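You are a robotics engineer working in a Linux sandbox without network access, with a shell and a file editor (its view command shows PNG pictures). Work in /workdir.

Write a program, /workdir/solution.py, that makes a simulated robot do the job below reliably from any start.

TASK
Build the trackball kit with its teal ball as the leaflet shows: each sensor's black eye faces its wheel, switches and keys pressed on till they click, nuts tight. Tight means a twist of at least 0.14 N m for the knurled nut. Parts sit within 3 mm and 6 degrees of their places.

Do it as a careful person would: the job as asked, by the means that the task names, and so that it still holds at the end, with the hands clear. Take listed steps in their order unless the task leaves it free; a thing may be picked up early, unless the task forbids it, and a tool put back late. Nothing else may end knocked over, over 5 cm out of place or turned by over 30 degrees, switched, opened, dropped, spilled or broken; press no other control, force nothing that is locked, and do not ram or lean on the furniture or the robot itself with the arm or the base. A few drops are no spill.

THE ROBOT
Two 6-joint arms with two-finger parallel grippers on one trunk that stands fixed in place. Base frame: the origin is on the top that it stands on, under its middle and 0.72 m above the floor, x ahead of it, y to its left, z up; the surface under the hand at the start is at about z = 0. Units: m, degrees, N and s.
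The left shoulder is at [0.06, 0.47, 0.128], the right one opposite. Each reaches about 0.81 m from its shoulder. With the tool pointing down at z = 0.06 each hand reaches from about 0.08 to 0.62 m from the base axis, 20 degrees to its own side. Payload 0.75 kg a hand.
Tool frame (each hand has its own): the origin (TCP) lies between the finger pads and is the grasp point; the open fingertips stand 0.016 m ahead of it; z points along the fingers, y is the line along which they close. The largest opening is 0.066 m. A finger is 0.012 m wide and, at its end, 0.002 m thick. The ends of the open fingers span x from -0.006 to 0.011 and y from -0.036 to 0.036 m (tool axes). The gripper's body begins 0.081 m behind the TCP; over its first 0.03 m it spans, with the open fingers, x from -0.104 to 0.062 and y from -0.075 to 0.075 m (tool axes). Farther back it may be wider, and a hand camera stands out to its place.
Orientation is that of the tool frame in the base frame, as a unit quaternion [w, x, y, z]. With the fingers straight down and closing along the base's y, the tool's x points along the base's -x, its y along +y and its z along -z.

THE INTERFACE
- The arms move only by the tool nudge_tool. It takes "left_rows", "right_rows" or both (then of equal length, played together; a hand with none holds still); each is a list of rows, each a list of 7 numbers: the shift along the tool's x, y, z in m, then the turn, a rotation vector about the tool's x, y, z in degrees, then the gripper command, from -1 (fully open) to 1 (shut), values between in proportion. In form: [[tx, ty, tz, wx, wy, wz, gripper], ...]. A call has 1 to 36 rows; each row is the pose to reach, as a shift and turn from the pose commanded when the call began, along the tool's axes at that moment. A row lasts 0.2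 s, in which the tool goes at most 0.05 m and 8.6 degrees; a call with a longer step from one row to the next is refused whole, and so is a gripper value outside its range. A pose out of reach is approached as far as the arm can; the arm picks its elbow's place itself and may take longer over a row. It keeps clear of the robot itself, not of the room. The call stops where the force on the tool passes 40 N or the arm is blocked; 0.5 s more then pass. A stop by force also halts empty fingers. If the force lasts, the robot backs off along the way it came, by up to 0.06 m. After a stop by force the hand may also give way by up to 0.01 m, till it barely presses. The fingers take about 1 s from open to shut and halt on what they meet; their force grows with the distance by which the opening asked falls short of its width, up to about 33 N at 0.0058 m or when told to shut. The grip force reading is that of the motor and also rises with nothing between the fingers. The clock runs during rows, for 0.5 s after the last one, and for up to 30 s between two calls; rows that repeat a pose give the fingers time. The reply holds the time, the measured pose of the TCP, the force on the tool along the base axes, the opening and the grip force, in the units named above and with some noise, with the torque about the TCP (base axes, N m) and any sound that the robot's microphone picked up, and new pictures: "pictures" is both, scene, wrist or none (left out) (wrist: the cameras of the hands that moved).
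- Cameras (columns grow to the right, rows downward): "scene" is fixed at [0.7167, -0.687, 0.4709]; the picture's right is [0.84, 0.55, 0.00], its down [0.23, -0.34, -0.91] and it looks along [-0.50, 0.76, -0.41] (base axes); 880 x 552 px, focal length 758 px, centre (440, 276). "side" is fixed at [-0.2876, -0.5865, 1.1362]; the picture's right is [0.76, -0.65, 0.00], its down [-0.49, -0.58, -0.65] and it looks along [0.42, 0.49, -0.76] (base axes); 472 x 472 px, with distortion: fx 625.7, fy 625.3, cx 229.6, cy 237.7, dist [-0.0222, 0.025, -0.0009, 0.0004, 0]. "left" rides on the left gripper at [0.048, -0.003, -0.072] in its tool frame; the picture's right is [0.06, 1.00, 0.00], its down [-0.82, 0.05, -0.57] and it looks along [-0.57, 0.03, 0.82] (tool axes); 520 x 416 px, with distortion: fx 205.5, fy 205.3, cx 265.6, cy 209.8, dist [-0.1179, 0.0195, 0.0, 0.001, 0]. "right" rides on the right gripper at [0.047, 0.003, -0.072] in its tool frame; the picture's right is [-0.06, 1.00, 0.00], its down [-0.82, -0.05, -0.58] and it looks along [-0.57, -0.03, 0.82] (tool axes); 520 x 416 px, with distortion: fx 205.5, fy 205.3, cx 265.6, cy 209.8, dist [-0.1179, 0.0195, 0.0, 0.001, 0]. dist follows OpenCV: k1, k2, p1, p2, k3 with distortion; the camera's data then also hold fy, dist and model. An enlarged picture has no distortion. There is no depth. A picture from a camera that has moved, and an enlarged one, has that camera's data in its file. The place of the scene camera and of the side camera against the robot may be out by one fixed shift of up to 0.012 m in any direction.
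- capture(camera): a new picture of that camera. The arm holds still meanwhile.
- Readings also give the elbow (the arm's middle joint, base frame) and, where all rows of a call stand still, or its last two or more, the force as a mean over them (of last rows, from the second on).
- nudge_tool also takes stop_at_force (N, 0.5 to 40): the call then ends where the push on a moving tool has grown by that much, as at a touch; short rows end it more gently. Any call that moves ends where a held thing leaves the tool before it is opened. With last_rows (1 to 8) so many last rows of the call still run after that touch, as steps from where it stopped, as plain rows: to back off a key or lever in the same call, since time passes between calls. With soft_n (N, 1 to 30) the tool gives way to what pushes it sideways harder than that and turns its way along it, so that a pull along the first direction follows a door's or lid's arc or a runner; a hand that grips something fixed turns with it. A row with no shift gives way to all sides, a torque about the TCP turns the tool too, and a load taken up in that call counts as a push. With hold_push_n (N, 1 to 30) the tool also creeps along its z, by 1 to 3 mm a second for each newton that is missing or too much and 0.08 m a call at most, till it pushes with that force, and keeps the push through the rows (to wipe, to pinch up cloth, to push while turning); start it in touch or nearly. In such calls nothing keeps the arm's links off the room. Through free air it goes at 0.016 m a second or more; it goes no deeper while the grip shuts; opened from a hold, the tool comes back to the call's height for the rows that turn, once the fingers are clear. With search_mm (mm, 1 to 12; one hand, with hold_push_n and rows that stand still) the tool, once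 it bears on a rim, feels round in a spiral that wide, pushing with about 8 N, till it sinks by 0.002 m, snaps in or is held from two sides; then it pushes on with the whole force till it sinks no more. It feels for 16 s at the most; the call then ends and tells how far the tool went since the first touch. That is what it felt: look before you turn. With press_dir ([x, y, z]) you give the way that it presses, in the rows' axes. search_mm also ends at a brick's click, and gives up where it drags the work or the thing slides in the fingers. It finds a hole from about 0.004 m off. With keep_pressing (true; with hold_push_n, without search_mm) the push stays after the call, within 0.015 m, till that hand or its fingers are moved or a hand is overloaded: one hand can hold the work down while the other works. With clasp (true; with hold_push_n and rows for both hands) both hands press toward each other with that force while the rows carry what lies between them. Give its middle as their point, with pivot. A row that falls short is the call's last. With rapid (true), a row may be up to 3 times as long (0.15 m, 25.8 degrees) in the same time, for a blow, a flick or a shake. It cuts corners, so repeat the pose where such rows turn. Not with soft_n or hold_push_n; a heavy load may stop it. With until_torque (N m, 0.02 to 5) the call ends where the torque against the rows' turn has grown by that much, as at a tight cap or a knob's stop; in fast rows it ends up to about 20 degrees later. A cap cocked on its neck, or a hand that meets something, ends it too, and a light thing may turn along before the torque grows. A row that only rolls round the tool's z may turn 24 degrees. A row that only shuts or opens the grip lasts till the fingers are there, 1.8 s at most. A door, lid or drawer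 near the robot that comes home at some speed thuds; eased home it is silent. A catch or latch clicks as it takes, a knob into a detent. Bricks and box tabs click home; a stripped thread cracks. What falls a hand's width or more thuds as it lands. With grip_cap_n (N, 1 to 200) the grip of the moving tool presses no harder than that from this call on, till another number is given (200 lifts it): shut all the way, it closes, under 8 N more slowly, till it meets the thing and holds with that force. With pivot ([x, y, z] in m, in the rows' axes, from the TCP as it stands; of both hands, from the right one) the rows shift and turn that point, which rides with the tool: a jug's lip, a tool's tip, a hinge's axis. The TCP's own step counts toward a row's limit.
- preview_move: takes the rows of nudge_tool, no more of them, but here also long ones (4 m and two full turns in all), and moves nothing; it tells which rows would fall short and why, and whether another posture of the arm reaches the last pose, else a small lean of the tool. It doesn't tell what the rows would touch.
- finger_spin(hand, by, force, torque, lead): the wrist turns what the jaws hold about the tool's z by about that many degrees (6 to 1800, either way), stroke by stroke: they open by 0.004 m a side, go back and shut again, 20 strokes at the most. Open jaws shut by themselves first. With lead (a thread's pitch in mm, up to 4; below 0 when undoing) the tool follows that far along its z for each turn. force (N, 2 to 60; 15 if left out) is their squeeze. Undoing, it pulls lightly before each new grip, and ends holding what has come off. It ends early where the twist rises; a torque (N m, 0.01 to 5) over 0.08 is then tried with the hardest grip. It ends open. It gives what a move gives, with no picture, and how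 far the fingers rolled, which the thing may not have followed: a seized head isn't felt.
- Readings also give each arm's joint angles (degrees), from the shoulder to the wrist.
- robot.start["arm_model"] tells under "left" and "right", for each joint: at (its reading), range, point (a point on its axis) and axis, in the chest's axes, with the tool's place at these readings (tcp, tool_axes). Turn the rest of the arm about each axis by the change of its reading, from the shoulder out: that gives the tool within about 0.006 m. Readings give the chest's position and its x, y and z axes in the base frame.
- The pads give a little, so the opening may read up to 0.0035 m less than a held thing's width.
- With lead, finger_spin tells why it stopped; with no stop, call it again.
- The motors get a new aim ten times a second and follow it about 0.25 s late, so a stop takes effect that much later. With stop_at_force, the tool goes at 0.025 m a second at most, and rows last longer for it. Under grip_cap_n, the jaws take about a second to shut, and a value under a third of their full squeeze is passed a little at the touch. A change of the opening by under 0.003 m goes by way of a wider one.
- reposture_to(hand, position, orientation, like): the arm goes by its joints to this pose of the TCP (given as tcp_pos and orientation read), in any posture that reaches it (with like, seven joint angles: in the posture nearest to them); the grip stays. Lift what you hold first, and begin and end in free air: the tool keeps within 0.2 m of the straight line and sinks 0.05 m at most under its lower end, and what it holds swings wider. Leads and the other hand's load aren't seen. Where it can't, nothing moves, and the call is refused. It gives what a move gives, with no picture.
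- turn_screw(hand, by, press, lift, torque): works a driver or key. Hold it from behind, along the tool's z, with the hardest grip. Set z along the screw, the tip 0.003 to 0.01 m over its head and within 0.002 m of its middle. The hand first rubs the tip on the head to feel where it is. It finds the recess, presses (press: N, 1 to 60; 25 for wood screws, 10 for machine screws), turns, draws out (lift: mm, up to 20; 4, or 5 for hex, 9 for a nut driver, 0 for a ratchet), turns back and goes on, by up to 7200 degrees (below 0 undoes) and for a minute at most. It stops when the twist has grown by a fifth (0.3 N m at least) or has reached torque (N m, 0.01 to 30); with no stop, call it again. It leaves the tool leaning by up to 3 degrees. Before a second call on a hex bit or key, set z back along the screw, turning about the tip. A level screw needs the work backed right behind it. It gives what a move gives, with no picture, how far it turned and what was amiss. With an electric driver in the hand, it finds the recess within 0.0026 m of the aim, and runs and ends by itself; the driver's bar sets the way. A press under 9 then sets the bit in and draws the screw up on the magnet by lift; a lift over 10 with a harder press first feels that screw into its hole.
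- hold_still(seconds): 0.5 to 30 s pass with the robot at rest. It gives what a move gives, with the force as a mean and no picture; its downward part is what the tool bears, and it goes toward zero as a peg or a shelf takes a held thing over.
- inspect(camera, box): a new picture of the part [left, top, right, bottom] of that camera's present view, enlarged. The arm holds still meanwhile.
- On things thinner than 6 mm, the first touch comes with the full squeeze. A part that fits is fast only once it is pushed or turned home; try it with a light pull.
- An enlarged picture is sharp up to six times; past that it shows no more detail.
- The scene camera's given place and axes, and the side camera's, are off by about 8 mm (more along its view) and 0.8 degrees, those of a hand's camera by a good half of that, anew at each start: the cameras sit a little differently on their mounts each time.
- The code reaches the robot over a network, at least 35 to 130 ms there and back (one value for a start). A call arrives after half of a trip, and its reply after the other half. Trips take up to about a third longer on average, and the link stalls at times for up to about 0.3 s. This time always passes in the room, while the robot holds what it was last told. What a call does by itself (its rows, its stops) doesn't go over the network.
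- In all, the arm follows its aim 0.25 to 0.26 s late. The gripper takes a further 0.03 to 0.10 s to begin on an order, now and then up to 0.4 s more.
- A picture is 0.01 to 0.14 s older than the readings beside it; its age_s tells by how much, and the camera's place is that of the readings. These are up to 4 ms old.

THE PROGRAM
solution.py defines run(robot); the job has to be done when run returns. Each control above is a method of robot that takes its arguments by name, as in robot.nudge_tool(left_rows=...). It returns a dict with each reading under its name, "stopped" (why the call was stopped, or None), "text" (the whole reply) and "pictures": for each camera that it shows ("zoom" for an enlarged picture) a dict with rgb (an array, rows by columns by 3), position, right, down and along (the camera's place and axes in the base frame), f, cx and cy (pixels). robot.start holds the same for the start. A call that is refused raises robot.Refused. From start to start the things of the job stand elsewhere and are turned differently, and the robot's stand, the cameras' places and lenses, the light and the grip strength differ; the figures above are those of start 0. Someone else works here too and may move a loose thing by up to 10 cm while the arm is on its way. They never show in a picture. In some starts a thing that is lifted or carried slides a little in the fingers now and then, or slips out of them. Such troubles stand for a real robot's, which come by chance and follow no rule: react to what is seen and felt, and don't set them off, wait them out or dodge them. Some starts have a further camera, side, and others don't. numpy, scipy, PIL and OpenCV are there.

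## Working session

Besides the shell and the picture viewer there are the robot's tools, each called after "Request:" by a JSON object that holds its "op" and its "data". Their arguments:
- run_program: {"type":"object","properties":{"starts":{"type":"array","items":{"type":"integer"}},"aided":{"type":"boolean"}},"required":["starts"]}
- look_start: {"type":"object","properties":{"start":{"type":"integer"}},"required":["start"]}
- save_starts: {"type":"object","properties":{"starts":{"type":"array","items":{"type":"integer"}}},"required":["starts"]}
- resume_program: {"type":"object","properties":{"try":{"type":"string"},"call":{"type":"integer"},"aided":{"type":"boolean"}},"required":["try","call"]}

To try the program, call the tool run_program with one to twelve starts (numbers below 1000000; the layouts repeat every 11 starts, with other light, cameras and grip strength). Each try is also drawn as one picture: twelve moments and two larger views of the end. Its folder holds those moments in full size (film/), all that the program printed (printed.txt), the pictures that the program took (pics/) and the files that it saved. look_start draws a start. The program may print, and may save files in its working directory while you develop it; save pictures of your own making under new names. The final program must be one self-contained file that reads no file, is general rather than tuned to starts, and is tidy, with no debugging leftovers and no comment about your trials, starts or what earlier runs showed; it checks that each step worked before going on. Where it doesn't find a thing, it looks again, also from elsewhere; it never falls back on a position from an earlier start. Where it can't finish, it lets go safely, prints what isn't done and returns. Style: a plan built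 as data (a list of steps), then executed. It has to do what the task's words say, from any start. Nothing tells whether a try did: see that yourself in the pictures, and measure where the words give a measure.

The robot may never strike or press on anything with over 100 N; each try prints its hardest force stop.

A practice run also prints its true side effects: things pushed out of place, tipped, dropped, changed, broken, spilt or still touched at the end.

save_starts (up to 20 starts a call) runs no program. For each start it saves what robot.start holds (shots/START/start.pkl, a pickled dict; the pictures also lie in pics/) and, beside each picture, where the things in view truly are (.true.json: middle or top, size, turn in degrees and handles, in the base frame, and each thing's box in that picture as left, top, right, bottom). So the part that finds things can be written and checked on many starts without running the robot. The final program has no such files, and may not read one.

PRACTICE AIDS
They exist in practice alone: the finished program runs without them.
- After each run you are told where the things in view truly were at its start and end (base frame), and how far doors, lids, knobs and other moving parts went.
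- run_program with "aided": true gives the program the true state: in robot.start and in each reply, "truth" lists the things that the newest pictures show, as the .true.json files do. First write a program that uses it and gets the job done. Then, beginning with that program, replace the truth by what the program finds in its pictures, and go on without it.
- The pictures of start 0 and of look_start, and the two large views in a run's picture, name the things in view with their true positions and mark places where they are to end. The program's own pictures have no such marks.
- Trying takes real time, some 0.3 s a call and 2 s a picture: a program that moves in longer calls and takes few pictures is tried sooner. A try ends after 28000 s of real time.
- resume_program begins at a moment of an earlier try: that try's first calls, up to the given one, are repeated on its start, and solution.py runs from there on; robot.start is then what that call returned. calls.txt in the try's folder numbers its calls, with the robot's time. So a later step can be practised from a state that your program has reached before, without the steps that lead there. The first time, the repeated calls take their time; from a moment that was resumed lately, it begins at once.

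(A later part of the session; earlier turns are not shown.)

```bash
cd /workdir; cat src/c_vision.py src/d_arm.py
```

```text
# ---------------------------------------------------------------- fitting shapes to pictures

class View:
    """An undistorted picture from a hand, with the arm's state when it was taken.

    The camera and the fingers are given in the frame that shapes are fitted in.
    """

    def __init__(self, picture, arm):
        self.arm, self.angles, self.width = arm, arm.angles, arm.width
        self.rgb = picture["rgb"]
        self.focal = picture["f"]
        self.centre = np.array([picture["cx"], picture["cy"]]) - 0.5
        self.size = np.array(self.rgb.shape[1::-1])
        self.camera, self.fingers = arm.mount, Shape()
        logs = np.log(cv2.GaussianBlur(self.rgb.astype(np.float32), (0, 0), 0.8) + 25)
        self.tones = logs @ np.float32([[0.33, 1.0, 0.5], [0.34, -1.0, 0.5], [0.33, 0.0, -1.0]])
        self.cache = {}

    def placed(self, camera, fingers=Shape()):
        other = copy.copy(self)
        other.camera, other.fingers = camera, fingers
        return other

    @property
    def eye(self):
        return self.camera[:3, 3]

    def project(self, points):
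        local = carry(inverse(self.camera), points)
        return local[..., :2] / np.maximum(local[..., 2:], 1.0) * self.focal + self.centre

    def rays(self, pixels):
        flat = (np.asarray(pixels, float) - self.centre) / self.focal
        return unit(np.concatenate([flat, np.ones_like(flat[..., :1])], -1)) @ self.camera[:3, :3].T

    def on_level(self, pixels, height):
        rays = self.rays(pixels)
        return self.eye + rays * (height - self.eye[2]) / np.minimum(rays[..., 2:], -0.02)

    def shows(self, pixels, margin=3):
        return ((pixels > margin) & (pixels < self.size - 1 - margin)).all(-1)


def pick_pixels(image, pixels):
    grid = np.float32(pixels).reshape(len(pixels), -1, 2)
    values = cv2.remap(image, grid, None, cv2.INTER_LINEAR, borderMode=cv2.BORDER_REPLICATE)
    return values.reshape(pixels.shape[:-1] + image.shape[2:])


def edge_samples(view, shape, blockers, most=900):
    """Points on the edges in sight: place, pixel, normal in the picture and weight."""
    edges = shape.edges
    towards = unit(view.eye - (edges[:, 0:3] + edges[:, 3:6]) / 2)
    front1, front2 = (towards * edges[:, 6:9]).sum(1), (towards * edges[:, 9:12]).sum(1)
    outline = (front1 > 0) != (front2 > 0)
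    crease = (np.minimum(front1, front2) > 0.06) & (edges[:, 12] == 0)
    edges = edges[outline | crease]
    spans = np.linalg.norm(view.project(edges[:, 0:3]) - view.project(edges[:, 3:6]), axis=1)
    ends = np.cumsum(np.minimum(spans, 1500))
    if not len(ends):
        return np.zeros((0, 3)), np.zeros((0, 2)), np.zeros((0, 2)), np.zeros(0)
    marks = np.arange(0.7, ends[-1], np.clip(ends[-1] / most, 1.5, 4.0))
    index = np.searchsorted(ends, marks)
    part = ((ends[index] - marks) / np.minimum(spans, 1500)[index])[:, None]
    edges = edges[index]
    points = edges[:, 0:3] * part + edges[:, 3:6] * (1 - part)
    keep = np.flatnonzero(view.shows(view.project(points)))
    distance = np.linalg.norm(points[keep] - view.eye, axis=1)
    nearest, _ = (shape + blockers + view.fingers).first_hit(view.eye, unit(points[keep] - view.eye))
    keep = keep[nearest > distance - 0.5]
    keep = keep[::len(keep) // (2 * most) + 1]
    points, edges = points[keep], edges[keep]
    pixels = view.project(points)
    along = unit(view.project(points + 0.1 * unit(edges[:, 3:6] - edges[:, 0:3])) - pixels)
    return points, pixels, along[:, ::-1] * [1, -1], edges[:, 13]


def edge_profiles(view, pixels, normals, reach):
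    """Along each normal: where the picture has a sharp edge lying the right way, and how clear."""
    steps = np.arange(-reach - 2, reach + 3)
    line = pixels[:, None] + normals[:, None] * steps[None, :, None]
    aside = normals[:, None, ::-1] * [1, -1]
    left, right = pick_pixels(view.tones, line + aside), pick_pixels(view.tones, line - aside)
    middle = (left + right) / 2
    across = np.linalg.norm(middle[:, 2:] - middle[:, :-2], axis=2)
    along = np.linalg.norm(left - right, axis=2)[:, 2:-2]
    before, here, after = across[:, :-2], across[:, 1:-1], across[:, 2:]
    peak = (here > before) & (here >= after)
    clear = here ** 2 / (here ** 2 + EDGE_CONTRAST ** 2 + (2.5 * along) ** 2)
    between = 0.5 * (after - before) / np.maximum(2 * here - before - after, 1e-6)
    return steps[2:-2] + np.where(peak, between, 0), np.where(peak, clear, 0), here


def match_edges(places, clear, contrast, expected, sigma):
    """The likely offset of each sample's edge near the expected one, and the trust in it."""
    near = clear * np.exp(-0.5 * ((places - expected[:, None]) / sigma) ** 2)
    favour = near * np.sqrt(contrast) + 1e-12
    return (favour * places).sum(1) / favour.sum(1), near.max(1)


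def pixel_rates(view, points, normals, origin):
    """How each sample moves along its normal with a twist of the shape about origin."""
    local = carry(inverse(view.camera), points)
    depth = local[:, 2:]
    rate = np.c_[normals, -(normals * local[:, :2]).sum(1, keepdims=True) / depth]
    rate = view.focal / depth * rate @ view.camera[:3, :3].T
    return np.c_[rate, np.cross(points - origin, rate)]


EDGE_CONTRAST = 0.06


@dataclass
class Fit:
    pose: np.ndarray
    quality: float = 0.0
    samples: int = 0
    information: np.ndarray = field(default_factory=lambda: np.zeros((6, 6)))


def refine(sights, pose, deviation, prior=None, blurs=(6, 3, 1.6, 1.1)):
    """Draw a shape's edges onto those in the pictures, keeping near the prior pose.

    Each sight is a view, the shape to fit in it and the solids that may hide it.
    """
    prior = pose if prior is None else prior
    stiffness = np.diag(deviation ** -2.0)
    fit = Fit(pose)
    for sigma in blurs:
        rows = []
        for view, shape, blockers in sights:
            points, pixels, normals, weights = edge_samples(view, shape.at(pose), blockers)
            if len(points) > 8:
                rows.append((pixel_rates(view, points, normals, pose[:3, 3]), weights,
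                             *edge_profiles(view, pixels, normals, int(3 * sigma + 3))))
        if not rows:
            return Fit(pose)
        rates, weights, places, clear, contrast = (np.concatenate(part) for part in zip(*rows))
        worth = weights * min(1.0, 60 / len(weights)) / max(0.8, sigma / 2) ** 2
        offset, step = twist_between(prior, pose), np.zeros(6)
        for _ in range(8):
            found, trust = match_edges(places, clear, contrast, rates @ step, sigma)
            weighted = rates.T * (worth * trust)
            information = weighted @ rates
            step = np.linalg.solve(information + stiffness, weighted @ found - stiffness @ offset)
        pose = displaced(pose, step)
        _, trust = match_edges(places, clear, contrast, rates @ step, max(sigma, 1.6))
        fit = Fit(pose, float(trust @ weights / weights.sum()), len(weights), information)
    return fit


def edge_maps(view, cell):
    """Coarse maps of edge clearness, one for each of eight directions."""
    if ("edges", cell) not in view.cache:
        if "clear" not in view.cache:
            gx = cv2.Sobel(view.tones, cv2.CV_32F, 1, 0, scale=0.25)
            gy = cv2.Sobel(view.tones, cv2.CV_32F, 0, 1, scale=0.25)
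            xx, xy, yy = (gx * gx).sum(2), (gx * gy).sum(2), (gy * gy).sum(2)
            view.cache["clear"] = []
            for angle in np.arange(8) * np.pi / 8:
                c, s = np.float32(np.cos(angle)), np.float32(np.sin(angle))
                across = c * c * xx + 2 * c * s * xy + s * s * yy
                rest = 4 * (xx + yy - across) + (1.5 * EDGE_CONTRAST) ** 2
                view.cache["clear"].append(across / (across + rest))
        window = np.ones((cell | 1, cell | 1), np.uint8)
        maps = [cv2.GaussianBlur(cv2.dilate(clear, window)[::cell, ::cell], (0, 0), 0.7)
                for clear in view.cache["clear"]]
        view.cache["edges", cell] = np.array(maps) - 0.5 * np.mean(maps, axis=0)
    return view.cache["edges", cell]


def slide(view, shape, pose, reach, blockers=Shape(), cell=4, level=True):
    """Shift the shape across the picture, by up to reach pixels, to where its edges match best."""
    points, pixels, normals, weights = edge_samples(view, shape.at(pose), blockers, most=200)
    if len(points) < 10:
        return -1.0, pose
    span = int(reach / cell) + 1
    maps = np.pad(edge_maps(view, cell), ((0, 0), (span, span + 1), (span, span + 1)))
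    direction = np.round(np.arctan2(normals[:, 1], normals[:, 0]) * 8 / np.pi).astype(int) % 8
    score = np.zeros((2 * span + 1, 2 * span + 1), np.float32)
    for (u, v), k, weight in zip(np.round(pixels / cell).astype(int), direction, weights):
        score += np.float32(weight) * maps[k, v:v + 2 * span + 1, u:u + 2 * span + 1]
    row, column = np.unravel_index(score.argmax(), score.shape)
    middle = points.mean(0)
    target = view.project(middle) + cell * np.array([column - span, row - span])
    if level:
        moved = view.on_level(target, middle[2])
    else:
        moved = view.eye + view.rays(target) * length(middle - view.eye)
    return float(score.max() / weights.sum()), shift(*(moved - middle)) @ pose


def track(view, shape, pose, deviation, blockers=Shape(), level=True):
    """Fit a shape that is expected within a few deviations of the pose."""
    reach = min(2.5 * deviation[0] * view.focal / length(pose[:3, 3] - view.eye), 160)
    turned = [displaced(pose, np.r_[0, 0, 0, 0, 0, turn * deviation[5]]) for turn in (-1.5, 0, 1.5)]
    guesses = [pose] + [slide(view, shape, guess, reach, blockers, level=level)[1] for guess in turned]
    return max((refine([(view, shape, blockers)], guess, deviation, prior=pose) for guess in guesses),
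               key=lambda fit: fit.quality)


# ---------------------------------------------------------------- the arms

DOWN = spin(y=180)
JOINTS = [0, 1, 3, 4, 5, 6]
FULL_OPENING = 66.0
FRICTION = np.radians([0.28, 0.5, 0.38, 0.15, 0.1, 0.35])  # lag of each joint behind its aim
STIFFNESS = 1000 * np.array([43.0, 265, 227, 10, 37, 10])  # N mm for a radian


def camera_pose(picture):
    axes = np.array([picture["right"], picture["down"], picture["along"]]).T
    return frame(Rotation.from_matrix(axes).as_matrix(), 1000 * np.asarray(picture["position"]))


class Linkage:
    """Kinematics of one arm: waist, shoulder, elbow and a wrist of roll, pitch and roll."""

    def __init__(self, start, side):
        model = start["arm_model"][side]
        points = 1000 * np.array(model["point"])[JOINTS]
        mirror = -model["axis"][0][2]
        self.signs = np.array([mirror, 1, 1, mirror, 1, mirror])
        self.limits = np.radians(model["range"])[JOINTS]
        self.shoulder = points[1] + np.round(1000 * np.array(start["chest position"]))
        self.upper, self.fore = length(points[2] - points[1]), length(points[4] - points[2])
        self.hand = length(1000 * np.array(model["tcp"]) - points[4])
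        outward, _, upward = carry(spin(z=mirror * model["at"][0]), points[2] - points[1])
        self.crook = np.arctan2(outward, upward) - np.radians(model["at"][1])

    def pose(self, angles):
        waist, shoulder, elbow, twist, pitch, roll = np.degrees(angles)
        lean = angles[1] + self.crook
        return (shift(*self.shoulder) @ spin(z=-waist)
                @ shift(self.upper * np.sin(lean), 0, self.upper * np.cos(lean))
                @ spin(y=shoulder + elbow) @ shift(z=self.fore)
                @ spin(z=-twist) @ spin(y=pitch) @ spin(z=-roll) @ shift(z=self.hand))

    def rates(self, angles):
        """The tool's twist for a turn of each joint."""
        here = self.pose(angles)
        return np.array([twist_between(here, self.pose(angles + 1e-4 * one)) for one in np.eye(6)]).T / 1e-4

    def solve(self, poses):
        """Joint angles, elbow up, for one tool pose or a stack of them."""
        x, y, z = np.moveaxis(poses[..., :3, 3] - self.hand * poses[..., :3, 2] - self.shoulder, -1, 0)
        bearing, radius = np.arctan2(y, x), np.hypot(x, y)
        bend = np.arccos(np.clip((radius ** 2 + z ** 2 - self.upper ** 2 - self.fore ** 2)
                                 / (2 * self.upper * self.fore), -1, 1))
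        lean = np.arctan2(radius, z) - np.arctan2(self.fore * np.sin(bend), self.upper + self.fore * np.cos(bend))
        forearm = Rotation.from_euler("ZY", np.stack([bearing, lean + bend], -1)).as_matrix()
        wrist = np.swapaxes(forearm, -1, -2) @ poses[..., :3, :3]
        return np.stack([-bearing, lean - self.crook, bend + self.crook,
                         -np.arctan2(wrist[..., 1, 2], wrist[..., 0, 2]),
                         np.arccos(np.clip(wrist[..., 2, 2], -1, 1)),
                         -np.arctan2(wrist[..., 2, 1], -wrist[..., 2, 0])], -1)

    def leeway(self, angles):
        """Degrees left before a joint's limit, the stretched elbow or the straight wrist."""
        low = np.maximum(self.limits[:, 0], np.radians([-180, -180, 20, -180, 8, -180]))
        high = np.minimum(self.limits[:, 1], np.radians([180, 180, 160, 180, 180, 180]))
        return np.degrees(np.minimum(angles - low, high - angles).min(-1))

    def between(self, start, end, parts):
        """Tool poses on the way: straight, but bowed round the shoulder, and turned by the joints."""
        first, last = self.solve(start), self.solve(end)
        nearest = min(300.0, *(length((pose[:3, 3] - self.shoulder)[:2]) for pose in (start, end)))
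        poses = []
        for part in parts:
            place = (1 - part) * start[:3, 3] + part * end[:3, 3] - self.shoulder
            place[:2] *= max(1.0, nearest / length(place[:2]))
            jointwise = self.pose((1 - part) * first + part * last)
            straight = frame(jointwise, place + self.shoulder)
            poses.append(straight if self.leeway(self.solve(straight)) > -2 else jointwise)
        return np.array(poses)


class Arm:
    """One arm, moved by true poses: the offsets and the friction of its joints are allowed for."""

    def __init__(self, robot, side):
        self.robot, self.side, self.sign = robot, side, 1 if side == "left" else -1
        self.links = Linkage(robot.start, side)
        self.offsets = np.zeros(6)  # true joint angles less the readings
        self.stand = np.zeros(3)  # the shoulder's true place less its given one
        self.lead = np.zeros(6)  # the motors' aims less the readings
        self.friction = FRICTION.copy()
        self.grip = -1.0
        self.read(robot.start)
        self.lens = robot.start["pictures"][side]
        self.mount = inverse(self.pose) @ camera_pose(self.lens)
        self.table_tone = None

    def read(self, reply):
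        self.reply = reply
        w, x, y, z = reply[self.side + "_orientation"]
        self.angles = self.links.solve(frame(Rotation.from_quat([x, y, z, w]).as_matrix(),
                                             1000 * np.array(reply[self.side + "_tcp_pos"])))
        self.width = 1000 * reply[self.side + "_gripper_width"]
        return reply

    def pose_at(self, angles):
        return shift(*self.stand) @ self.links.pose(angles + self.offsets)

    @property
    def pose(self):
        return self.pose_at(self.angles)

    def angles_for(self, poses):
        return self.links.solve(shift(*-self.stand) @ poses) - self.offsets

    def leeway(self, poses):
        return self.links.leeway(self.angles_for(poses))

    def send(self, aims, **options):
        """Play joint aims as rows; what the joints fail to follow is kept as their lead."""
        start = inverse(self.links.pose(self.angles + self.lead))
        steps = [start @ self.links.pose(aim) for aim in aims]
        rows = [np.r_[step[:3, 3] / 1000, np.degrees(rotvec(step)), self.grip].tolist() for step in steps]
        self.read(self.robot.nudge_tool(**{self.side + "_rows": rows}, **options))
        self.lead = np.zeros(6) if self.reply["stopped"] else aims[-1] - self.angles
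        return self.reply

    def drive(self, poses, rest=False, push=0.0, free=True):
        """Lead the tool through poses, a row apart, pressing down with push newtons.

        With rest the motors end unstrained, so that the arm does not creep on.
        In free air, what the joints miss corrects the estimate of their friction.
        """
        goals = self.angles_for(np.asarray(poses))
        sense = np.clip((goals - np.vstack([[self.angles] * 3, goals])[:-3]) / np.radians(0.07), -1, 1)
        aims = goals + self.friction * sense
        if push:
            aims -= push * self.links.rates(self.angles)[2] / STIFFNESS
        if rest:
            aims = np.vstack([aims, aims[-1], goals[-1]])
        for first in range(0, len(aims), 36):
            self.send(aims[first:first + 36])
            if self.reply["stopped"]:
                return
        if free:
            miss = np.clip(goals[-1] - self.angles, -0.01, 0.01) * (np.abs(sense[-1]) == 1)
            self.friction = np.clip(self.friction + 0.2 * miss * sense[-1], 0.3 * FRICTION, FRICTION + 0.004)
            self.lead = self.lead - 0.35 * miss

    def move(self, *targets, pace=26.0):
        """Go through the target poses, easing in and out, and come to rest."""
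        poses = []
        for start, end in itertools.pairwise((self.pose, *targets)):
            sample = self.links.between(start, end, np.linspace(0, 1, 9))
            steps = np.array([twist_between(a, b) for a, b in itertools.pairwise(sample)])
            travel, turning = (8 * np.linalg.norm(part, axis=1).max() for part in np.hsplit(steps, 2))
            parts = np.linspace(0, 1, int(max(travel / pace, np.degrees(turning) / 5.2)) + 3)[1:]
            poses += list(self.links.between(start, end, parts - 0.07 * np.sin(2 * np.pi * parts)))
        self.drive(poses, rest=True)

    def steer(self, target, drop, point=None, **options):
        """Sink by drop, with the wrist alone keeping a point of the tool over its place in target."""
        here = self.pose
        target = shift(z=here[2, 3] - drop - target[2, 3]) @ target
        pivot = carry(target, [0, 0, FINGERTIP] if point is None else point)
        planned, present = (carry(pose, [0, 0, -self.links.hand]) for pose in (target, here))
        swing = frame(rotation(np.cross(unit(planned - pivot), unit(present - [0, 0, drop] - pivot))))
        self.drive([shift(*pivot) @ swing @ shift(*-pivot) @ target], **options)
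        return here[2, 3] - self.pose[2, 3]

    def lower(self, target, point=None):
        """Come straight down onto a pose in free air, in ever shorter steps."""
        for _ in range(16):
            height = self.pose[2, 3] - target[2, 3]
            if height < 0.7:
                break
            self.steer(target, min(height, max(2.5, 0.45 * height), 10), point)

    def relax(self):
        self.send([self.angles])

    def set_opening(self, width, **options):
        self.grip = 1 - 2 * np.clip(width / FULL_OPENING, 0, 1)
        self.send([self.angles + self.lead], **options)

    def framed(self, view):
        """The view with its camera and the fingers where the present calibration puts them."""
        tool = self.pose_at(view.angles)
        return view.placed(tool @ self.mount, finger_shape(view.width).only_solids().at(tool))

    def snap(self, box):
        picture = self.robot.inspect(camera=self.side, box=[int(edge) for edge in box])["pictures"]["zoom"]
        return self.framed(View(picture, self))

    def look(self, point, radius):
        """An enlarged picture of the space within radius of a point."""
        x, y, depth = carry(inverse(self.pose @ self.mount), point)
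        flat = (np.array([x, y]) + radius * np.array([[-1.25, 0], [0, -1], [1.25, 0], [0, 1]])) / depth
        squared = np.minimum((flat ** 2).sum(1, keepdims=True), 3.0)
        k1, k2 = self.lens["dist"][:2]
        pixels = flat * (1 + k1 * squared + k2 * squared ** 2) * self.lens["f"] + [self.lens["cx"], self.lens["cy"]]
        whole = np.array(self.lens["rgb"].shape[1::-1])
        half = whole / 2 * np.clip((np.ptp(pixels, axis=0) / whole).max(), 1 / 6, 1)
        middle = np.clip(pixels.mean(0), half, whole - half)
        return self.snap(np.r_[middle - half, middle + half])
```

```bash
cd /workdir; cat src/e_calibration.py src/f_parts.py src/g_finding.py
```

```text
# ---------------------------------------------------------------- calibration

MOUNT_SPREAD = spread(4, 4, 6, 0.3, 0.3, 0.3)
ARM_SPREAD = np.r_[np.radians([1, 1, 1, 3, 2, 5]), 4, 4, 3]  # joint offsets, then the stand's
SIGHTING_NOISE = spread(0.2, 0.2, 0.3, 0.08, 0.08, 0.08)


def fit_fingers(arm, views):
    """Where the fingers truly are in the frame that the camera's given place takes for the tool's."""
    sights = [(view.placed(arm.mount), finger_shape(view.width), Shape()) for view in views]
    view, shape, _ = sights[len(sights) // 2]
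    guesses = [slide(view, shape, shift(*depth * arm.mount[:3, 2]), 90, level=False)[1]
               for depth in range(-12, 13, 4)]
    return max((refine(sights, guess, MOUNT_SPREAD, prior=np.eye(4), blurs=(10, 6, 3, 1.6, 1.1))
                for guess in guesses), key=lambda fit: fit.quality)


def whitener(information, noise):
    covariance = np.linalg.inv(information) + np.diag(noise ** 2)
    return np.linalg.cholesky(np.linalg.inv(covariance)).T


def adjust_arms(arms, sightings, base):
    """Set the joint offsets and camera mounts that make all sightings of the base agree; give its pose."""
    seen = [(view, inverse(view.camera) @ fit.pose, whitener(fit.information + 1e-3 * np.eye(6), SIGHTING_NOISE))
            for view, fit in sightings]

    def unpack(values):
        for arm, own in zip(arms, values[3:].reshape(-1, 15)):
            arm.offsets, arm.stand = own[:6], own[6:9]
            arm.mount = inverse(displaced(np.eye(4), own[9:])) @ arm.finger_mount
        return displaced(base, np.r_[values[:2], 0, 0, 0, values[2]])

    def misfit(values):
        pose = unpack(values)
        errors = [np.r_[own[:9] / ARM_SPREAD, arm.finger_weight @ own[9:]]
                  for arm, own in zip(arms, values[3:].reshape(-1, 15))]
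        for view, in_camera, weight in seen:
            camera = view.arm.pose_at(view.angles) @ view.arm.mount
            errors.append(weight @ twist_between(pose, camera @ in_camera))
        return np.concatenate(errors)

    values = np.concatenate([np.zeros(3)] + [np.r_[arm.offsets, arm.stand, np.zeros(6)] for arm in arms])
    for tolerance in (1000, 30, 5, 2.5, 2.5, 2.5):
        errors = misfit(values)
        trust = (1 + (errors / tolerance) ** 2) ** -0.5
        rates = np.array([misfit(values + 1e-5 * one) - errors for one in np.eye(len(values))]) / 1e-5
        values = values - np.linalg.lstsq((rates * trust).T, errors * trust, rcond=None)[0]
    return unpack(values)


def set_mount(arm, views):
    fit = fit_fingers(arm, views)
    arm.mount = arm.finger_mount = inverse(fit.pose) @ arm.mount
    arm.finger_weight = whitener(fit.information + np.diag(MOUNT_SPREAD ** -2.0), SIGHTING_NOISE / 2)
    return fit.quality


# ---------------------------------------------------------------- the parts and the plan

PAD = 3.0  # the middle of the fingertips, along the tool's x
UPRIGHT, UPSIDE_DOWN, ON_SIDE = np.eye(4), spin(x=180), spin(x=90)


def pinch(contact, width, beyond=3.0):
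    """Holds that close along the contact frame's y, from all round it, with the tips beyond its origin."""
    return [(contact @ spin(z=turn) @ spin(y=lean) @ DOWN @ shift(-PAD, 0, beyond - FINGERTIP), width)
            for turn in (0, 180) for lean in range(0, 360, 15)]


class Kind:
    """A sort of thing: its shape, the paint it is spotted by, its holds and its ways of lying.

    It looks the same after a turn of 360 / fold degrees about z; with axle, after any turn about x.
    """

    def __init__(self, name, shape, cue, holds=(), rests=(UPRIGHT,), steady=1, fold=1, axle=False):
        self.name, self.shape, self.cue, self.fold = name, shape, cue, fold
        self.grips = np.array([grip for grip, _ in holds])
        self.widths = np.array([width for _, width in holds])
        corners = shape.corners()
        self.hull = corners[ConvexHull(corners).vertices]
        self.middle = (corners.min(0) + corners.max(0)) / 2
        self.radius = np.linalg.norm(corners - self.middle, axis=1).max()
        self.rests = [shift(z=-carry(rest, corners)[:, 2].min()) @ rest for rest in rests]
        self.steady_rests = self.rests[:steady]
        self.symmetries = np.array([spin(z=360 * k / fold) @ spin(x=roll) for k in range(fold)
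                                    for roll in range(0, 360, 15 if axle else 360)])


def switch_kind(paint):
    return Kind(paint + " switch", switch_shape(paint), paint, pinch(shift(z=10.5), 14, 2.5), fold=4,
                rests=(UPRIGHT, ON_SIDE, spin(x=121)), steady=2)


def cap_kind(paint):
    return Kind(paint + " key", cap_shape(paint), paint, pinch(shift(z=8), 26), fold=4,
                rests=(UPRIGHT, ON_SIDE), steady=2)


BASES = Kind("base", BASE, "blue")
RACKS = Kind("rack", RACK, "blue")
SENSORS = Kind("sensor", SENSOR, "green",
               pinch(shift(z=20.5) @ spin(z=90), 15) + pinch(shift(z=21.5), 18) + pinch(shift(z=8), 18),
               rests=(UPRIGHT, spin(y=90), spin(y=-90), UPSIDE_DOWN, spin(y=68), spin(y=-68),
                      ON_SIDE, spin(x=-90)), steady=3)
ROLLERS = Kind("slotted roller", ROLLER, "busy", pinch(UPRIGHT, 12, 3.5), rests=(spin(y=-12), spin(y=90)), axle=True)
IDLERS = Kind("idler", IDLER, "red", pinch(UPRIGHT, 12, 3.5), fold=2, axle=True)
BOARDS = Kind("switch board", BOARD, "green",
              pinch(shift(0, 9, 9.5), 14) + pinch(shift(0, 9, 9.5) @ spin(z=90), 12))
PLATES = Kind("top plate", PLATE, "yellow", pinch(shift(0, 36.7, 7), 20.6), fold=2)
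NUTS = Kind("nut", NUT, "busy", pinch(shift(z=9), 22), fold=16, rests=(UPRIGHT, ON_SIDE, UPSIDE_DOWN), steady=2)
RINGS = Kind("ring", RING, "orange", pinch(shift(0, 34.2, 6), 7.6, 2.0), fold=24)
BALLS = Kind("teal ball", BALL, "teal", pinch(UPRIGHT, 52), fold=24)
RESTS = Kind("wrist rest", REST, "cork", pinch(shift(z=12), 38), fold=2,
             rests=(UPRIGHT, ON_SIDE, UPSIDE_DOWN), steady=2)
RACKED = ((ROLLERS, shift(0, -40, RACK_AXLE)), (ROLLERS, shift(0, 0, RACK_AXLE)), (IDLERS, shift(0, 40, RACK_AXLE)))


@dataclass(eq=False)
class Step:
    """Bring a part to its seat in the kit's frame.

    It first meets the kit at entry above the seat, and is let go at drop above it.
    """
    name: str
    kind: Kind
    seat: np.ndarray
    entry: float
    drop: float = 0.0
    finish: str = ""


SWITCH_SEAT, CAP_SEAT, PLATE_TOP, BALL_SEAT = 20.6, 34.5, PLATE_SEAT + 10, 54.6
PLAN = [
    Step("first sensor", SENSORS, ROLLER_LINES[0] @ shift(42, 0, BASE_TOP), entry=14),
    Step("second sensor", SENSORS, ROLLER_LINES[1] @ shift(42, 0, BASE_TOP), entry=14),
    Step("first roller", ROLLERS, ROLLER_LINES[0] @ shift(z=AXLE), entry=10),
    Step("second roller", ROLLERS, ROLLER_LINES[1] @ shift(z=AXLE), entry=10),
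    Step("idler", IDLERS, IDLER_LINE @ shift(z=AXLE), entry=10),
    Step("switch board", BOARDS, shift(0, KEY_ROW, BOARD_SEAT), entry=9),
    Step("red switch", switch_kind("red"), shift(-KEY_SPACING, KEY_ROW, SWITCH_SEAT), entry=6, finish="click"),
    Step("yellow switch", switch_kind("yellow"), shift(KEY_SPACING, KEY_ROW, SWITCH_SEAT), entry=6, finish="click"),
    Step("red key", cap_kind("red"), shift(-KEY_SPACING, KEY_ROW, CAP_SEAT), entry=8, finish="click"),
    Step("yellow key", cap_kind("yellow"), shift(KEY_SPACING, KEY_ROW, CAP_SEAT), entry=8, finish="click"),
    Step("top plate", PLATES, shift(z=PLATE_SEAT), entry=26),
    Step("first nut", NUTS, shift(-POST_SPACING, 0, PLATE_TOP), entry=16, finish="tighten"),
    Step("second nut", NUTS, shift(POST_SPACING, 0, PLATE_TOP), entry=16, finish="tighten"),
    Step("ring", RINGS, shift(z=PLATE_TOP), entry=6, drop=2.3),
    Step("ball", BALLS, shift(z=BALL_SEAT), entry=22, drop=14.5),
    Step("wrist rest", RESTS, shift(0, REST_ROW, BASE_TOP), entry=11),
]


# ---------------------------------------------------------------- recognising things

TABLE_TONE = np.float32([0, 0.085, 0.26])
ANY_HUE, ANY = (-90, 270), (-9, 9)
PAINTS = {  # ranges of hue, of vividness, and of lightness against the table; gloss makes a paint pale
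    "red": [((0, 46), (0.38, 9), ANY), ((-15, 30), (0.22, 9), (0.1, 9))],
    "orange": [((50, 70), (0.62, 9), ANY)],
    "yellow": [((73, 100), (0.5, 9), ANY), ((84, 100), (0.3, 9), (0.25, 9))],
    "green": [((120, 191), (0.17, 9), ANY)],
    "teal": [((185, 217), (0.25, 9), ANY)],
    "blue": [((212, 255), (0.25, 9), ANY)],
    "cork": [((52, 69), (0.34, 0.66), (-0.2, 9))],
    "wood": [((30, 72), (0.2, 0.7), ANY)],
    "walnut": [((-90, 65), ANY, (-9, 0.1)), (ANY_HUE, (0, 0.25), ANY)],
    "steel": [(ANY_HUE, (0, 0.33), ANY)],
    "black": [(ANY_HUE, (0, 0.25), (-9, -0.3))],
    "white": [(ANY_HUE, (0, 0.25), (-0.3, 9))],
}
SHARPNESS = {"faint": 0.016, "busy": 0.025, "sharp": 0.036}
FLAT_PAINTS = ("slate", "wood", "walnut")  # of broad faces that other things may lie on


@dataclass(eq=False)
class Thing:
    kind: Kind
    pose: np.ndarray
    likeness: float = 0.0

    @property
    def shape(self):
        return self.kind.shape.at(self.pose)

    @property
    def middle(self):
        return carry(self.pose, self.kind.middle)


def disc(radius):
    return cv2.getStructuringElement(cv2.MORPH_ELLIPSE, (2 * radius + 1, 2 * radius + 1))


def paint_mask(view, paint):
    """Where the picture has that paint, or edges of that sharpness in any colour."""
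    if paint in SHARPNESS:
        detail = ((view.tones - cv2.GaussianBlur(view.tones, (0, 0), 1.3)) ** 2).sum(2)
        return cv2.GaussianBlur(detail, (0, 0), 1.2) > SHARPNESS[paint] ** 2
    if "colours" not in view.cache:
        tones = cv2.GaussianBlur(view.tones, (0, 0), 0.8) - view.arm.table_tone + TABLE_TONE
        light, a, b = np.moveaxis(tones, -1, 0)
        view.cache["colours"] = (np.degrees(np.arctan2(b, a)) + 90) % 360 - 90, np.hypot(a, b), light
    return np.any([np.all([(low <= value) & (value < high) for value, (low, high) in zip(view.cache["colours"], ranges)],
                          axis=0) for ranges in PAINTS[paint]], axis=0)


def paint_agreement(view, shape, blockers):
    """The share of the shape's paints that the picture has in the right places."""
    outline = view.project(shape.corners())
    pixels = np.stack(np.meshgrid(*np.linspace(outline.min(0), outline.max(0), 40).T), -1).reshape(-1, 2)
    pixels = pixels[view.shows(pixels)]
    _, which = (shape + blockers + view.fingers).first_hit(view.eye, view.rays(pixels))
    shares, weights = [0.9], [0.01]
    for paint in {solid[3] for solid in shape.solids} & set(PAINTS):
        own = np.isin(which, [k for k, solid in enumerate(shape.solids) if solid[3] == paint])
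        if own.any():
            shares.append(paint_mask(view, paint)[tuple(np.int32(pixels[own]).T[::-1])].mean())
            weights.append(np.sqrt(own.sum()))
    return float(np.average(shares, weights=weights))


def judge(view, kind, fit, blockers, odds=1.0):
    agreement = paint_agreement(view, kind.shape.at(fit.pose), blockers) if fit.samples > 30 else 0.0
    return Thing(kind, fit.pose, odds * fit.quality * agreement)


def level_under(spot, shape):
    """The height of the broad face, or else of the table, that lies under a spot."""
    return max([0.0] + [corners[:, 2].max() for corners, normals, limits, paint in shape.solids if paint in FLAT_PAINTS
                        and (normals @ np.r_[spot[:2], corners[:, 2].mean()] < limits).all()])


def recognise(view, kind, spot, reach, blockers):
    """The thing that lies within reach of the spot in the way that edges and paints speak for most."""
    scale = view.focal / length(spot - view.eye)
    cell = int(np.clip(kind.radius * scale / 20, 3, 8))
    level, things = level_under(spot, blockers), []
    for rest in kind.rests:
        period = 360 / kind.fold if abs(rest[2, 2]) > 0.999 else 360
        guesses = []
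        for yaw in np.arange(0, period, min(10, period / 3)):
            pose = shift(z=level) @ spin(z=yaw) @ rest
            middle = carry(pose, kind.middle)
            pose = shift(*(view.on_level(view.project(spot), middle[2]) - middle)) @ pose
            guesses.append(slide(view, kind.shape, pose, reach * scale, cell=cell))
        for _, pose in sorted(guesses, key=lambda guess: -guess[0])[:4]:
            fit = refine([(view, kind.shape, blockers)], pose, spread(10, 10, 5, 1, 1, 10),
                         blurs=(1.3 * cell, 3, 1.6, 1.1))
            things.append(judge(view, kind, fit, blockers, 1.0 if rest is kind.rests[0] else 0.8))
    return max(things, key=lambda thing: thing.likeness)


# ---------------------------------------------------------------- what is known of the table

MAP_CORNER, MAP_SIZE = np.array([-150, -750]), (1000, 1500)  # maps have a cell for each millimetre
TRUNK = (rod(50, 0, 45, "robot") + rod(30, 0, 115, "robot") + prism(span(-140, 20, -20, 20), 0, 400, "robot"))
ARM_FOOT = rod(112, 0, 40, "robot") + rod(75, 0, 170, "robot")


def cells(points):
    return np.clip(np.round(points[..., :2] - MAP_CORNER), 0, np.array(MAP_SIZE) - 1).astype(np.int32)


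def silhouette(view, solids):
    mask = np.zeros(view.size[::-1], np.uint8)
    for corners, *_ in solids:
        if carry(inverse(view.camera), corners)[:, 2].min() > 1:
            cv2.fillConvexPoly(mask, cv2.convexHull(np.int32(np.round(view.project(corners)))), 1)
    return mask


def unexplained(views, paint, known):
    """A map of where the views have a paint that the known solids do not account for."""
    chart = np.zeros(MAP_SIZE[::-1], np.uint8)
    for view in views:
        flat = silhouette(view, [solid for solid in known.solids if solid[3] in FLAT_PAINTS])
        others = silhouette(view, [solid for solid in (known + view.fingers).solids if solid[3] not in FLAT_PAINTS])
        covered = cv2.dilate(others | (flat - cv2.erode(flat, disc(16))), disc(7))
        corners = np.float32([[0, 0], [1, 0], [1, 1], [0, 1]] * view.size)
        warp = cv2.getPerspectiveTransform(corners, np.float32(view.on_level(corners, 12)[:, :2] - MAP_CORNER))
        mask = np.uint8(paint_mask(view, paint) & (covered == 0))
        chart |= cv2.warpPerspective(mask, warp, MAP_SIZE, flags=cv2.INTER_NEAREST)
    return chart


def patches(chart, gap):
    """The middle and radius of each patch of a map, gaps up to twice gap being bridged."""
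    outlines, _ = cv2.findContours(cv2.dilate(chart, disc(gap)), cv2.RETR_LIST, cv2.CHAIN_APPROX_SIMPLE)
    circles = [cv2.minEnclosingCircle(outline) for outline in outlines if cv2.contourArea(outline, True) < 0]
    return [(np.r_[middle + MAP_CORNER, 12], radius - gap) for middle, radius in circles]


class Bench:
    """The kit as far as it is built, the loose things, and the heights of all that is unknown."""

    def __init__(self, arms):
        self.robot_shape = TRUNK + join(ARM_FOOT.at(shift(*arm.links.shoulder[:2])) for arm in arms)
        self.base = None
        self.kit = BASE
        self.loose = []
        self.mistakes = []  # sightings that a closer look did not bear out
        self.clutter = np.zeros(MAP_SIZE[::-1], np.float32)

    def shape(self, without=None):
        kit = Shape() if self.base is None else self.kit.at(self.base)
        things = join(thing.shape for thing in self.loose if thing is not without)
        return (self.robot_shape + kit + things).only_solids()

    def around(self, spot, without=None):
        """The solids near a spot."""
        return Shape((), [solid for solid in self.shape(without).solids if solid[3] != "robot"
                          and length(np.clip(spot, solid[0].min(0), solid[0].max(0)) - spot) < 70])

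    def refuted(self, thing):
        return sum(other.kind is thing.kind and length(other.middle - thing.middle) < 12 for other in self.mistakes) > 1

    def chart_clutter(self, views):
        """Take what the views leave unexplained for heaps, the higher the broader they are."""
        busy = cv2.morphologyEx(unexplained(views, "sharp", self.shape()), cv2.MORPH_CLOSE, disc(3))
        _, labels, stats, _ = cv2.connectedComponentsWithStats(busy)
        busy[(stats[:, cv2.CC_STAT_AREA] < 150)[labels]] = 0
        heaps = cv2.morphologyEx(busy, cv2.MORPH_CLOSE, disc(25))
        self.clutter = heaps * np.minimum(22 + 2 * cv2.distanceTransform(heaps, cv2.DIST_L2, 3), 300)
```

```bash
cd /workdir; cat src/h_scout.py src/i_routes.py
```

```text
# ---------------------------------------------------------------- looking over the table

LANE_X, LANE_Z = 300.0, 200.0
STATIONS = {"left": (470, 335, 200, 70), "right": (-420, -275, -130)}
CALIBRATION_VIEWS = ((-90, 120, 0), (-45, 190, 12), (0, 100, 15), (45, 170, -8), (90, 110, 8), (135, 130, 0))
RECOGNISED = 0.3  # the least likeness that counts as having found a thing


class Setback(Exception):
    """Something went wrong that another attempt may mend."""


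class Scout:
    """Finds things with the hand cameras, from a lane high above the table."""

    def __init__(self, arms, bench):
        self.arms, self.bench = arms, bench
        self.views = []

    def station(self, arm, y, x=LANE_X):
        """The pose over the lane at y that is nearest to x."""
        poses = [shift(place, y, LANE_Z) @ spin(z=90 * arm.sign) @ DOWN
                 for place in np.linspace(np.clip(x, LANE_X - 100, LANE_X + 100), LANE_X, 6)]
        return next((pose for pose in poses if arm.leeway(pose) > 10), poses[-1])

    def enter_lane(self, arm, y, x=LANE_X):
        target = self.station(arm, y, x)
        if np.abs(twist_between(arm.pose, target) / spread(25, 25, 25, 10, 10, 10)).max() > 1:
            rise = max(0.0, 140 - arm.pose[2, 3])
            arm.move(*([shift(z=rise) @ arm.pose] if rise else []), target)

    def make_way(self, for_arm=None):
        for arm in self.arms:
            if arm is not for_arm:
                self.enter_lane(arm, STATIONS[arm.side][0])

    def sweep(self):
        """Take pictures of the whole table."""
        self.views = []
        for arm in self.arms:
            self.make_way(arm)
            arm.grip, views = -1.0, []
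            for y in STATIONS[arm.side]:
                arm.move(self.station(arm, y))
                views += [arm.snap([left, 0, left + 250, 200]) for left in (30, 250)]
            arm.table_tone = np.median([view.tones[:330:4, ::4] for view in views], axis=(0, 1, 2))
            self.views += views

    def close_ups(self, leads):
        """An enlarged picture for each lead of a spot and its radius."""
        pictures = {}
        for index in sorted(range(len(leads)), key=lambda k: leads[k][0][1]):
            spot, radius = leads[index][:2]
            arm = self.arms[0 if spot[1] > 0 else 1]
            self.make_way(arm)
            self.enter_lane(arm, spot[1] + arm.sign * 35, spot[0])
            pictures[index] = arm.look(spot, radius + 20)
        return [pictures[index] for index in range(len(leads))]

    def search(self, wanted, cue=None):
        """Find things of the wanted kinds in the last sweep, by their own paints or by the given cue."""
        views, known = [view.arm.framed(view) for view in self.views], self.bench.shape()
        leads = []
        for paint in sorted({cue or kind.cue for kind in wanted}):
            for spot, radius in patches(unexplained(views, paint, known), 22 if paint == "blue" else 3):
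                kinds = [kind for kind in dict.fromkeys(wanted)
                         if paint == (cue or kind.cue) and 0.3 * kind.radius < radius < 1.3 * kind.radius + 15]
                if kinds and 0 < spot[0] < 680 and abs(spot[1]) < 560:
                    leads.append((spot, max(radius, *(kind.radius for kind in kinds)), kinds, radius))
        sightings = []
        for view, (spot, _, kinds, radius) in sorted(zip(self.close_ups(leads), leads), key=lambda x: -x[1][1]):
            near = [thing.shape for thing in sightings if length(thing.middle - spot) < 70]
            blockers = self.bench.around(spot) + join(near).only_solids()
            found = [recognise(view, kind, spot, 10 + abs(kind.radius - radius), blockers) for kind in kinds]
            NOTE("lead", spot, radius, [(t.kind.name, t.likeness, t.pose) for t in found], view.call)
            thing = max(found, key=lambda thing: thing.likeness)
            if thing.likeness > RECOGNISED and not self.bench.refuted(thing):
                sink = thing.shape.corners()[:, 2].min() - level_under(thing.middle, blockers)
                ray = thing.middle - view.eye
                thing.pose = shift(*-sink * ray / ray[2]) @ thing.pose
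                sightings.append(thing)
        things, wanted = [], list(wanted)
        for thing in sorted(sightings, key=lambda thing: -thing.likeness):
            twin = any(other.kind is thing.kind and length(other.middle - thing.middle) < thing.kind.radius
                       for other in things + self.bench.loose)
            if thing.kind in wanted and not twin:
                wanted.remove(thing.kind)
                things.append(thing)
        return things

    def missing(self, wanted):
        wanted = list(wanted)
        for thing in self.bench.loose:
            if thing.kind in wanted:
                wanted.remove(thing.kind)
        return wanted

    def take_stock(self, wanted):
        """Add the wanted kinds to the bench from the last sweep: by their paints, then by their edges."""
        for rack in self.search(self.missing([RACKS])):
            self.bench.loose += [rack] + [Thing(kind, rack.pose @ place) for kind, place in RACKED if kind in wanted]
        self.bench.loose += self.search([kind for kind in self.missing(wanted) if kind.cue in PAINTS])
        for cue in ("busy", "faint"):
            self.bench.loose += self.search(self.missing(wanted), cue)
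        self.bench.chart_clutter([view.arm.framed(view) for view in self.views])

    def find_base(self):
        self.bench.base = None
        for _ in range(2):
            self.sweep()
            for thing in self.search([BASES]):
                self.bench.base = shift(*thing.pose[:2, 3]) @ spin(z=heading(thing.pose))
                return
        raise Setback("the base was not found")

    def calibrate(self):
        """Learn each camera's place from the fingers, and each arm's offsets from views of the base."""
        for arm in self.arms:
            self.enter_lane(arm, arm.sign * 400)
        for arm in self.arms:
            views = []
            for opening in (6, 30, FULL_OPENING):
                arm.set_opening(opening)
                views.append(arm.snap([170, 120, 370, 280]))
            NOTE("mount", set_mount(arm, views))
        self.find_base()
        views = []
        for arm in self.arms:
            self.make_way(arm)
            spot = carry(self.bench.base, [0, -25, 20])
            outward = spot - arm.links.shoulder
            bearing = spin(z=np.degrees(np.arctan2(outward[1], outward[0])))
            for roll, distance, lean in CALIBRATION_VIEWS:
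                for extra in range(0, 40, 5):
                    target = (shift(*spot) @ bearing @ spin(y=-lean - extra) @ spin(z=arm.sign * roll) @ DOWN
                              @ shift(-25, 0, -distance))
                    if arm.leeway(target) > 8:
                        arm.move(target)
                        views.append(arm.look(spot, 95))
                        break
        for deviation in (spread(20, 20, 10, 3, 3, 4), spread(4, 4, 4, 1, 1, 1)):
            placed = [view.arm.framed(view) for view in views]
            fits = [track(view, BASE, self.bench.base, deviation) for view in placed]
            fits = [refine([(view, BASE, Shape())], fit.pose, spread(20, 20, 20, 5, 5, 5), blurs=(1.6, 1.1))
                    for view, fit in zip(placed, fits)]
            sightings = [(view, fit) for view, fit in zip(placed, fits) if fit.quality > 0.45]
            if any(sum(view.arm is arm for view, _ in sightings) < 2 for arm in self.arms):
                raise Setback("the base was not seen well enough to calibrate the arms")
            self.bench.base = adjust_arms(self.arms, sightings, self.bench.base)
            NOTE("calib", [fit.quality for fit in fits], self.bench.base, [(a.offsets, a.stand, a.mount, a.table_tone) for a in self.arms], [twist_between(self.bench.base, v.arm.framed(v).camera @ inverse(v.camera) @ f.pose) for v, f in sightings], [v.call for v in views])


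# ---------------------------------------------------------------- choosing holds and routes

GAPS = (2.5, 4.5, 7.0)  # room beside a thing that the fingers may open to
RELAY_COST = 9.0  # of setting a thing down to take it anew, in the units of a hold's cost
RELAY_SPOTS = ((190, 0), (250, 60), (250, -60), (330, 200), (330, -200))


def fill(shape, counts):
    """Points throughout a shape whose solids have eight corners."""
    u, v, w = (part.ravel() for part in np.meshgrid(*(np.linspace(0, 1, count) for count in counts)))
    face = np.array([u * v, (1 - u) * v, (1 - u) * (1 - v), u * (1 - v)])
    return np.vstack([np.vstack([face * (1 - w), face * w]).T @ corners for corners, *_ in shape.solids])


HAND_POINTS = fill(join(prism(span(*extent[:4]), *extent[4:], "robot") for extent in (
    (-27, 31, -64, 64, -81, -44), (-17, 17, -75, 75, -110, -81), (35, 62, -22, 22, -95, -70),
    (-104, -30, -22, 22, -150, -95), (-35, 35, -35, 35, -230, -110))), (6, 11, 3))


class Relief:
    """The height of everything on the table: exactly, for the fingers, and padded, for the rest of the hand."""

    def __init__(self, shape, clutter):
        self.exact = np.zeros_like(clutter)
        for corners, *_ in sorted(shape.solids, key=lambda solid: solid[0][:, 2].max()):
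            cv2.fillConvexPoly(self.exact, cv2.convexHull(cells(corners)), float(corners[:, 2].max()))
        self.padded = cv2.dilate(self.exact, disc(8)) + 6
        self.clutter = clutter

    @staticmethod
    def headroom(heights, poses, points):
        """For each pose, the least height of the points over the map."""
        placed = points @ np.swapaxes(poses[:, :3, :3], 1, 2) + poses[:, None, :3, 3]
        where = cells(placed)
        return (placed[..., 2] - heights[where[..., 1], where[..., 0]]).min(1)

    def room(self, tools, width):
        """For each tool pose: the widest free gap beside a thing of that width, and a cost for what is near."""
        gaps, cost = np.zeros(len(tools)), 12.0 * (self.headroom(self.clutter, tools, HAND_POINTS) < 15)
        free = np.flatnonzero(self.headroom(self.padded, tools, HAND_POINTS) > 0)
        for gap in GAPS:
            points = fill(Shape((), finger_shape(width + 2 * gap).solids[::4]), (5, 3, 7))
            points = np.vstack([points, fill(Shape((), finger_shape(width + 2 * gap).solids[1::4]), (7, 4, 4))])
            free = free[self.headroom(self.exact, tools[free], points) > 1]
            gaps[free] = gap
            cost[free] += 4.0 * (self.headroom(self.clutter, tools[free], points) < 0)
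        return gaps, np.where(gaps > 0, cost + 0.15 * (GAPS[-1] - gaps) ** 2, np.inf)


@dataclass
class Stay:
    """A thing at one pose. For each arm and hold: the cost, the best symmetry, and the gap that is free."""
    pose: np.ndarray
    cost: np.ndarray
    symmetry: np.ndarray
    gap: np.ndarray


def assess(arms, relief, kind, pose, steepest=50.0, lean_cost=1.0):
    tools = pose @ kind.symmetries[:, None] @ kind.grips
    lean = np.degrees(np.arccos(np.clip(-tools[..., 2, 2], -1, 1)))
    cost, gaps = np.full((len(arms), *lean.shape), np.inf), np.zeros(lean.shape)
    upright = (lean < steepest) & (np.abs(tools[..., 2, 1]) < 0.3)
    for arm, own in zip(arms, cost):
        if upright.any():
            leeway = np.minimum(arm.leeway(tools[upright]), arm.leeway(shift(z=45) @ tools[upright]))
            twist = np.abs(arm.angles_for(tools[upright])[:, [3, 5]]) @ [0.5, 0.25]
            own[upright] = np.where(leeway > 3, 40 / (np.abs(leeway) + 4) + twist, np.inf)
    for width in np.unique(kind.widths):
        chosen = np.isfinite(cost).any(0) & (kind.widths == width)
        gaps[chosen], crowding = relief.room(tools[chosen], width)
        cost[:, chosen] += crowding + lean_cost * (lean[chosen] / 15) ** 1.3
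    best = cost.argmin(1)
    return Stay(pose, cost.min(1), best, gaps[best, np.arange(len(kind.grips))])


@dataclass
class Route:
    """How to take a thing and where to put it: on its seat if final, else down on the table."""
    arm: Arm
    grip: np.ndarray
    width: float
    gaps: tuple
    target: np.ndarray
    final: bool
    cost: float


def relay_stays(arms, bench, thing):
    """The thing set down in every steady way on some free places of the table."""
    relief = Relief(bench.shape(without=thing), bench.clutter)
    space = cv2.distanceTransform(np.uint8(relief.exact + relief.clutter == 0), cv2.DIST_L2, 3)
    places = np.argwhere(space > thing.kind.radius + 12)
    roominess = np.minimum(space[tuple(places.T)], thing.kind.radius + 55)
    places = places[:, ::-1] + MAP_CORNER
    spots = {tuple(places[(np.linalg.norm(places - spot, axis=1) - 2 * roominess).argmin()]) for spot in RELAY_SPOTS}
    return [assess(arms, relief, thing.kind, shift(*spot) @ spin(z=yaw) @ rest)
            for spot in sorted(spots) for rest in thing.kind.steady_rests
            for yaw in np.arange(0, 360 / thing.kind.fold if rest[2, 2] > 0.999 else 360, 30)]


def plan_route(arms, bench, thing, step):
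    """The first leg of the cheapest way to the step's seat, with the thing set down between if need be."""
    kind, seat = thing.kind, bench.base @ shift(z=step.drop) @ step.seat
    here = assess(arms, Relief(bench.shape(), bench.clutter), kind, thing.pose)
    goal = assess(arms, Relief(bench.shape(without=thing) + kind.shape.at(seat), bench.clutter), kind, seat,
                  steepest=5 if step.finish == "tighten" else 35, lean_cost=4.0)
    stays, onward = [goal], goal.cost[None]
    if (here.cost + goal.cost).min() > RELAY_COST + 5:
        stays += relay_stays(arms, bench, thing)
        costs = np.array([stay.cost for stay in stays[1:]])
        for _ in range(3):
            remaining = RELAY_COST + (costs + onward.min(0)).min((1, 2), keepdims=True)
            onward = np.concatenate([goal.cost[None], costs + remaining])
    total = here.cost + onward
    index, *hold = np.unravel_index(total.argmin(), total.shape)
    hold, there = tuple(hold), stays[index]
    if not np.isfinite(total.min()):
        raise Setback(f"no hand can get hold of the {kind.name}")
    first, second = kind.symmetries[here.symmetry[hold]], kind.symmetries[there.symmetry[hold]]
    return Route(arms[hold[0]], first @ kind.grips[hold[1]], kind.widths[hold[1]], (here.gap[hold], there.gap[hold]),
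                 there.pose @ second @ inverse(first), there is goal, total.min())
```

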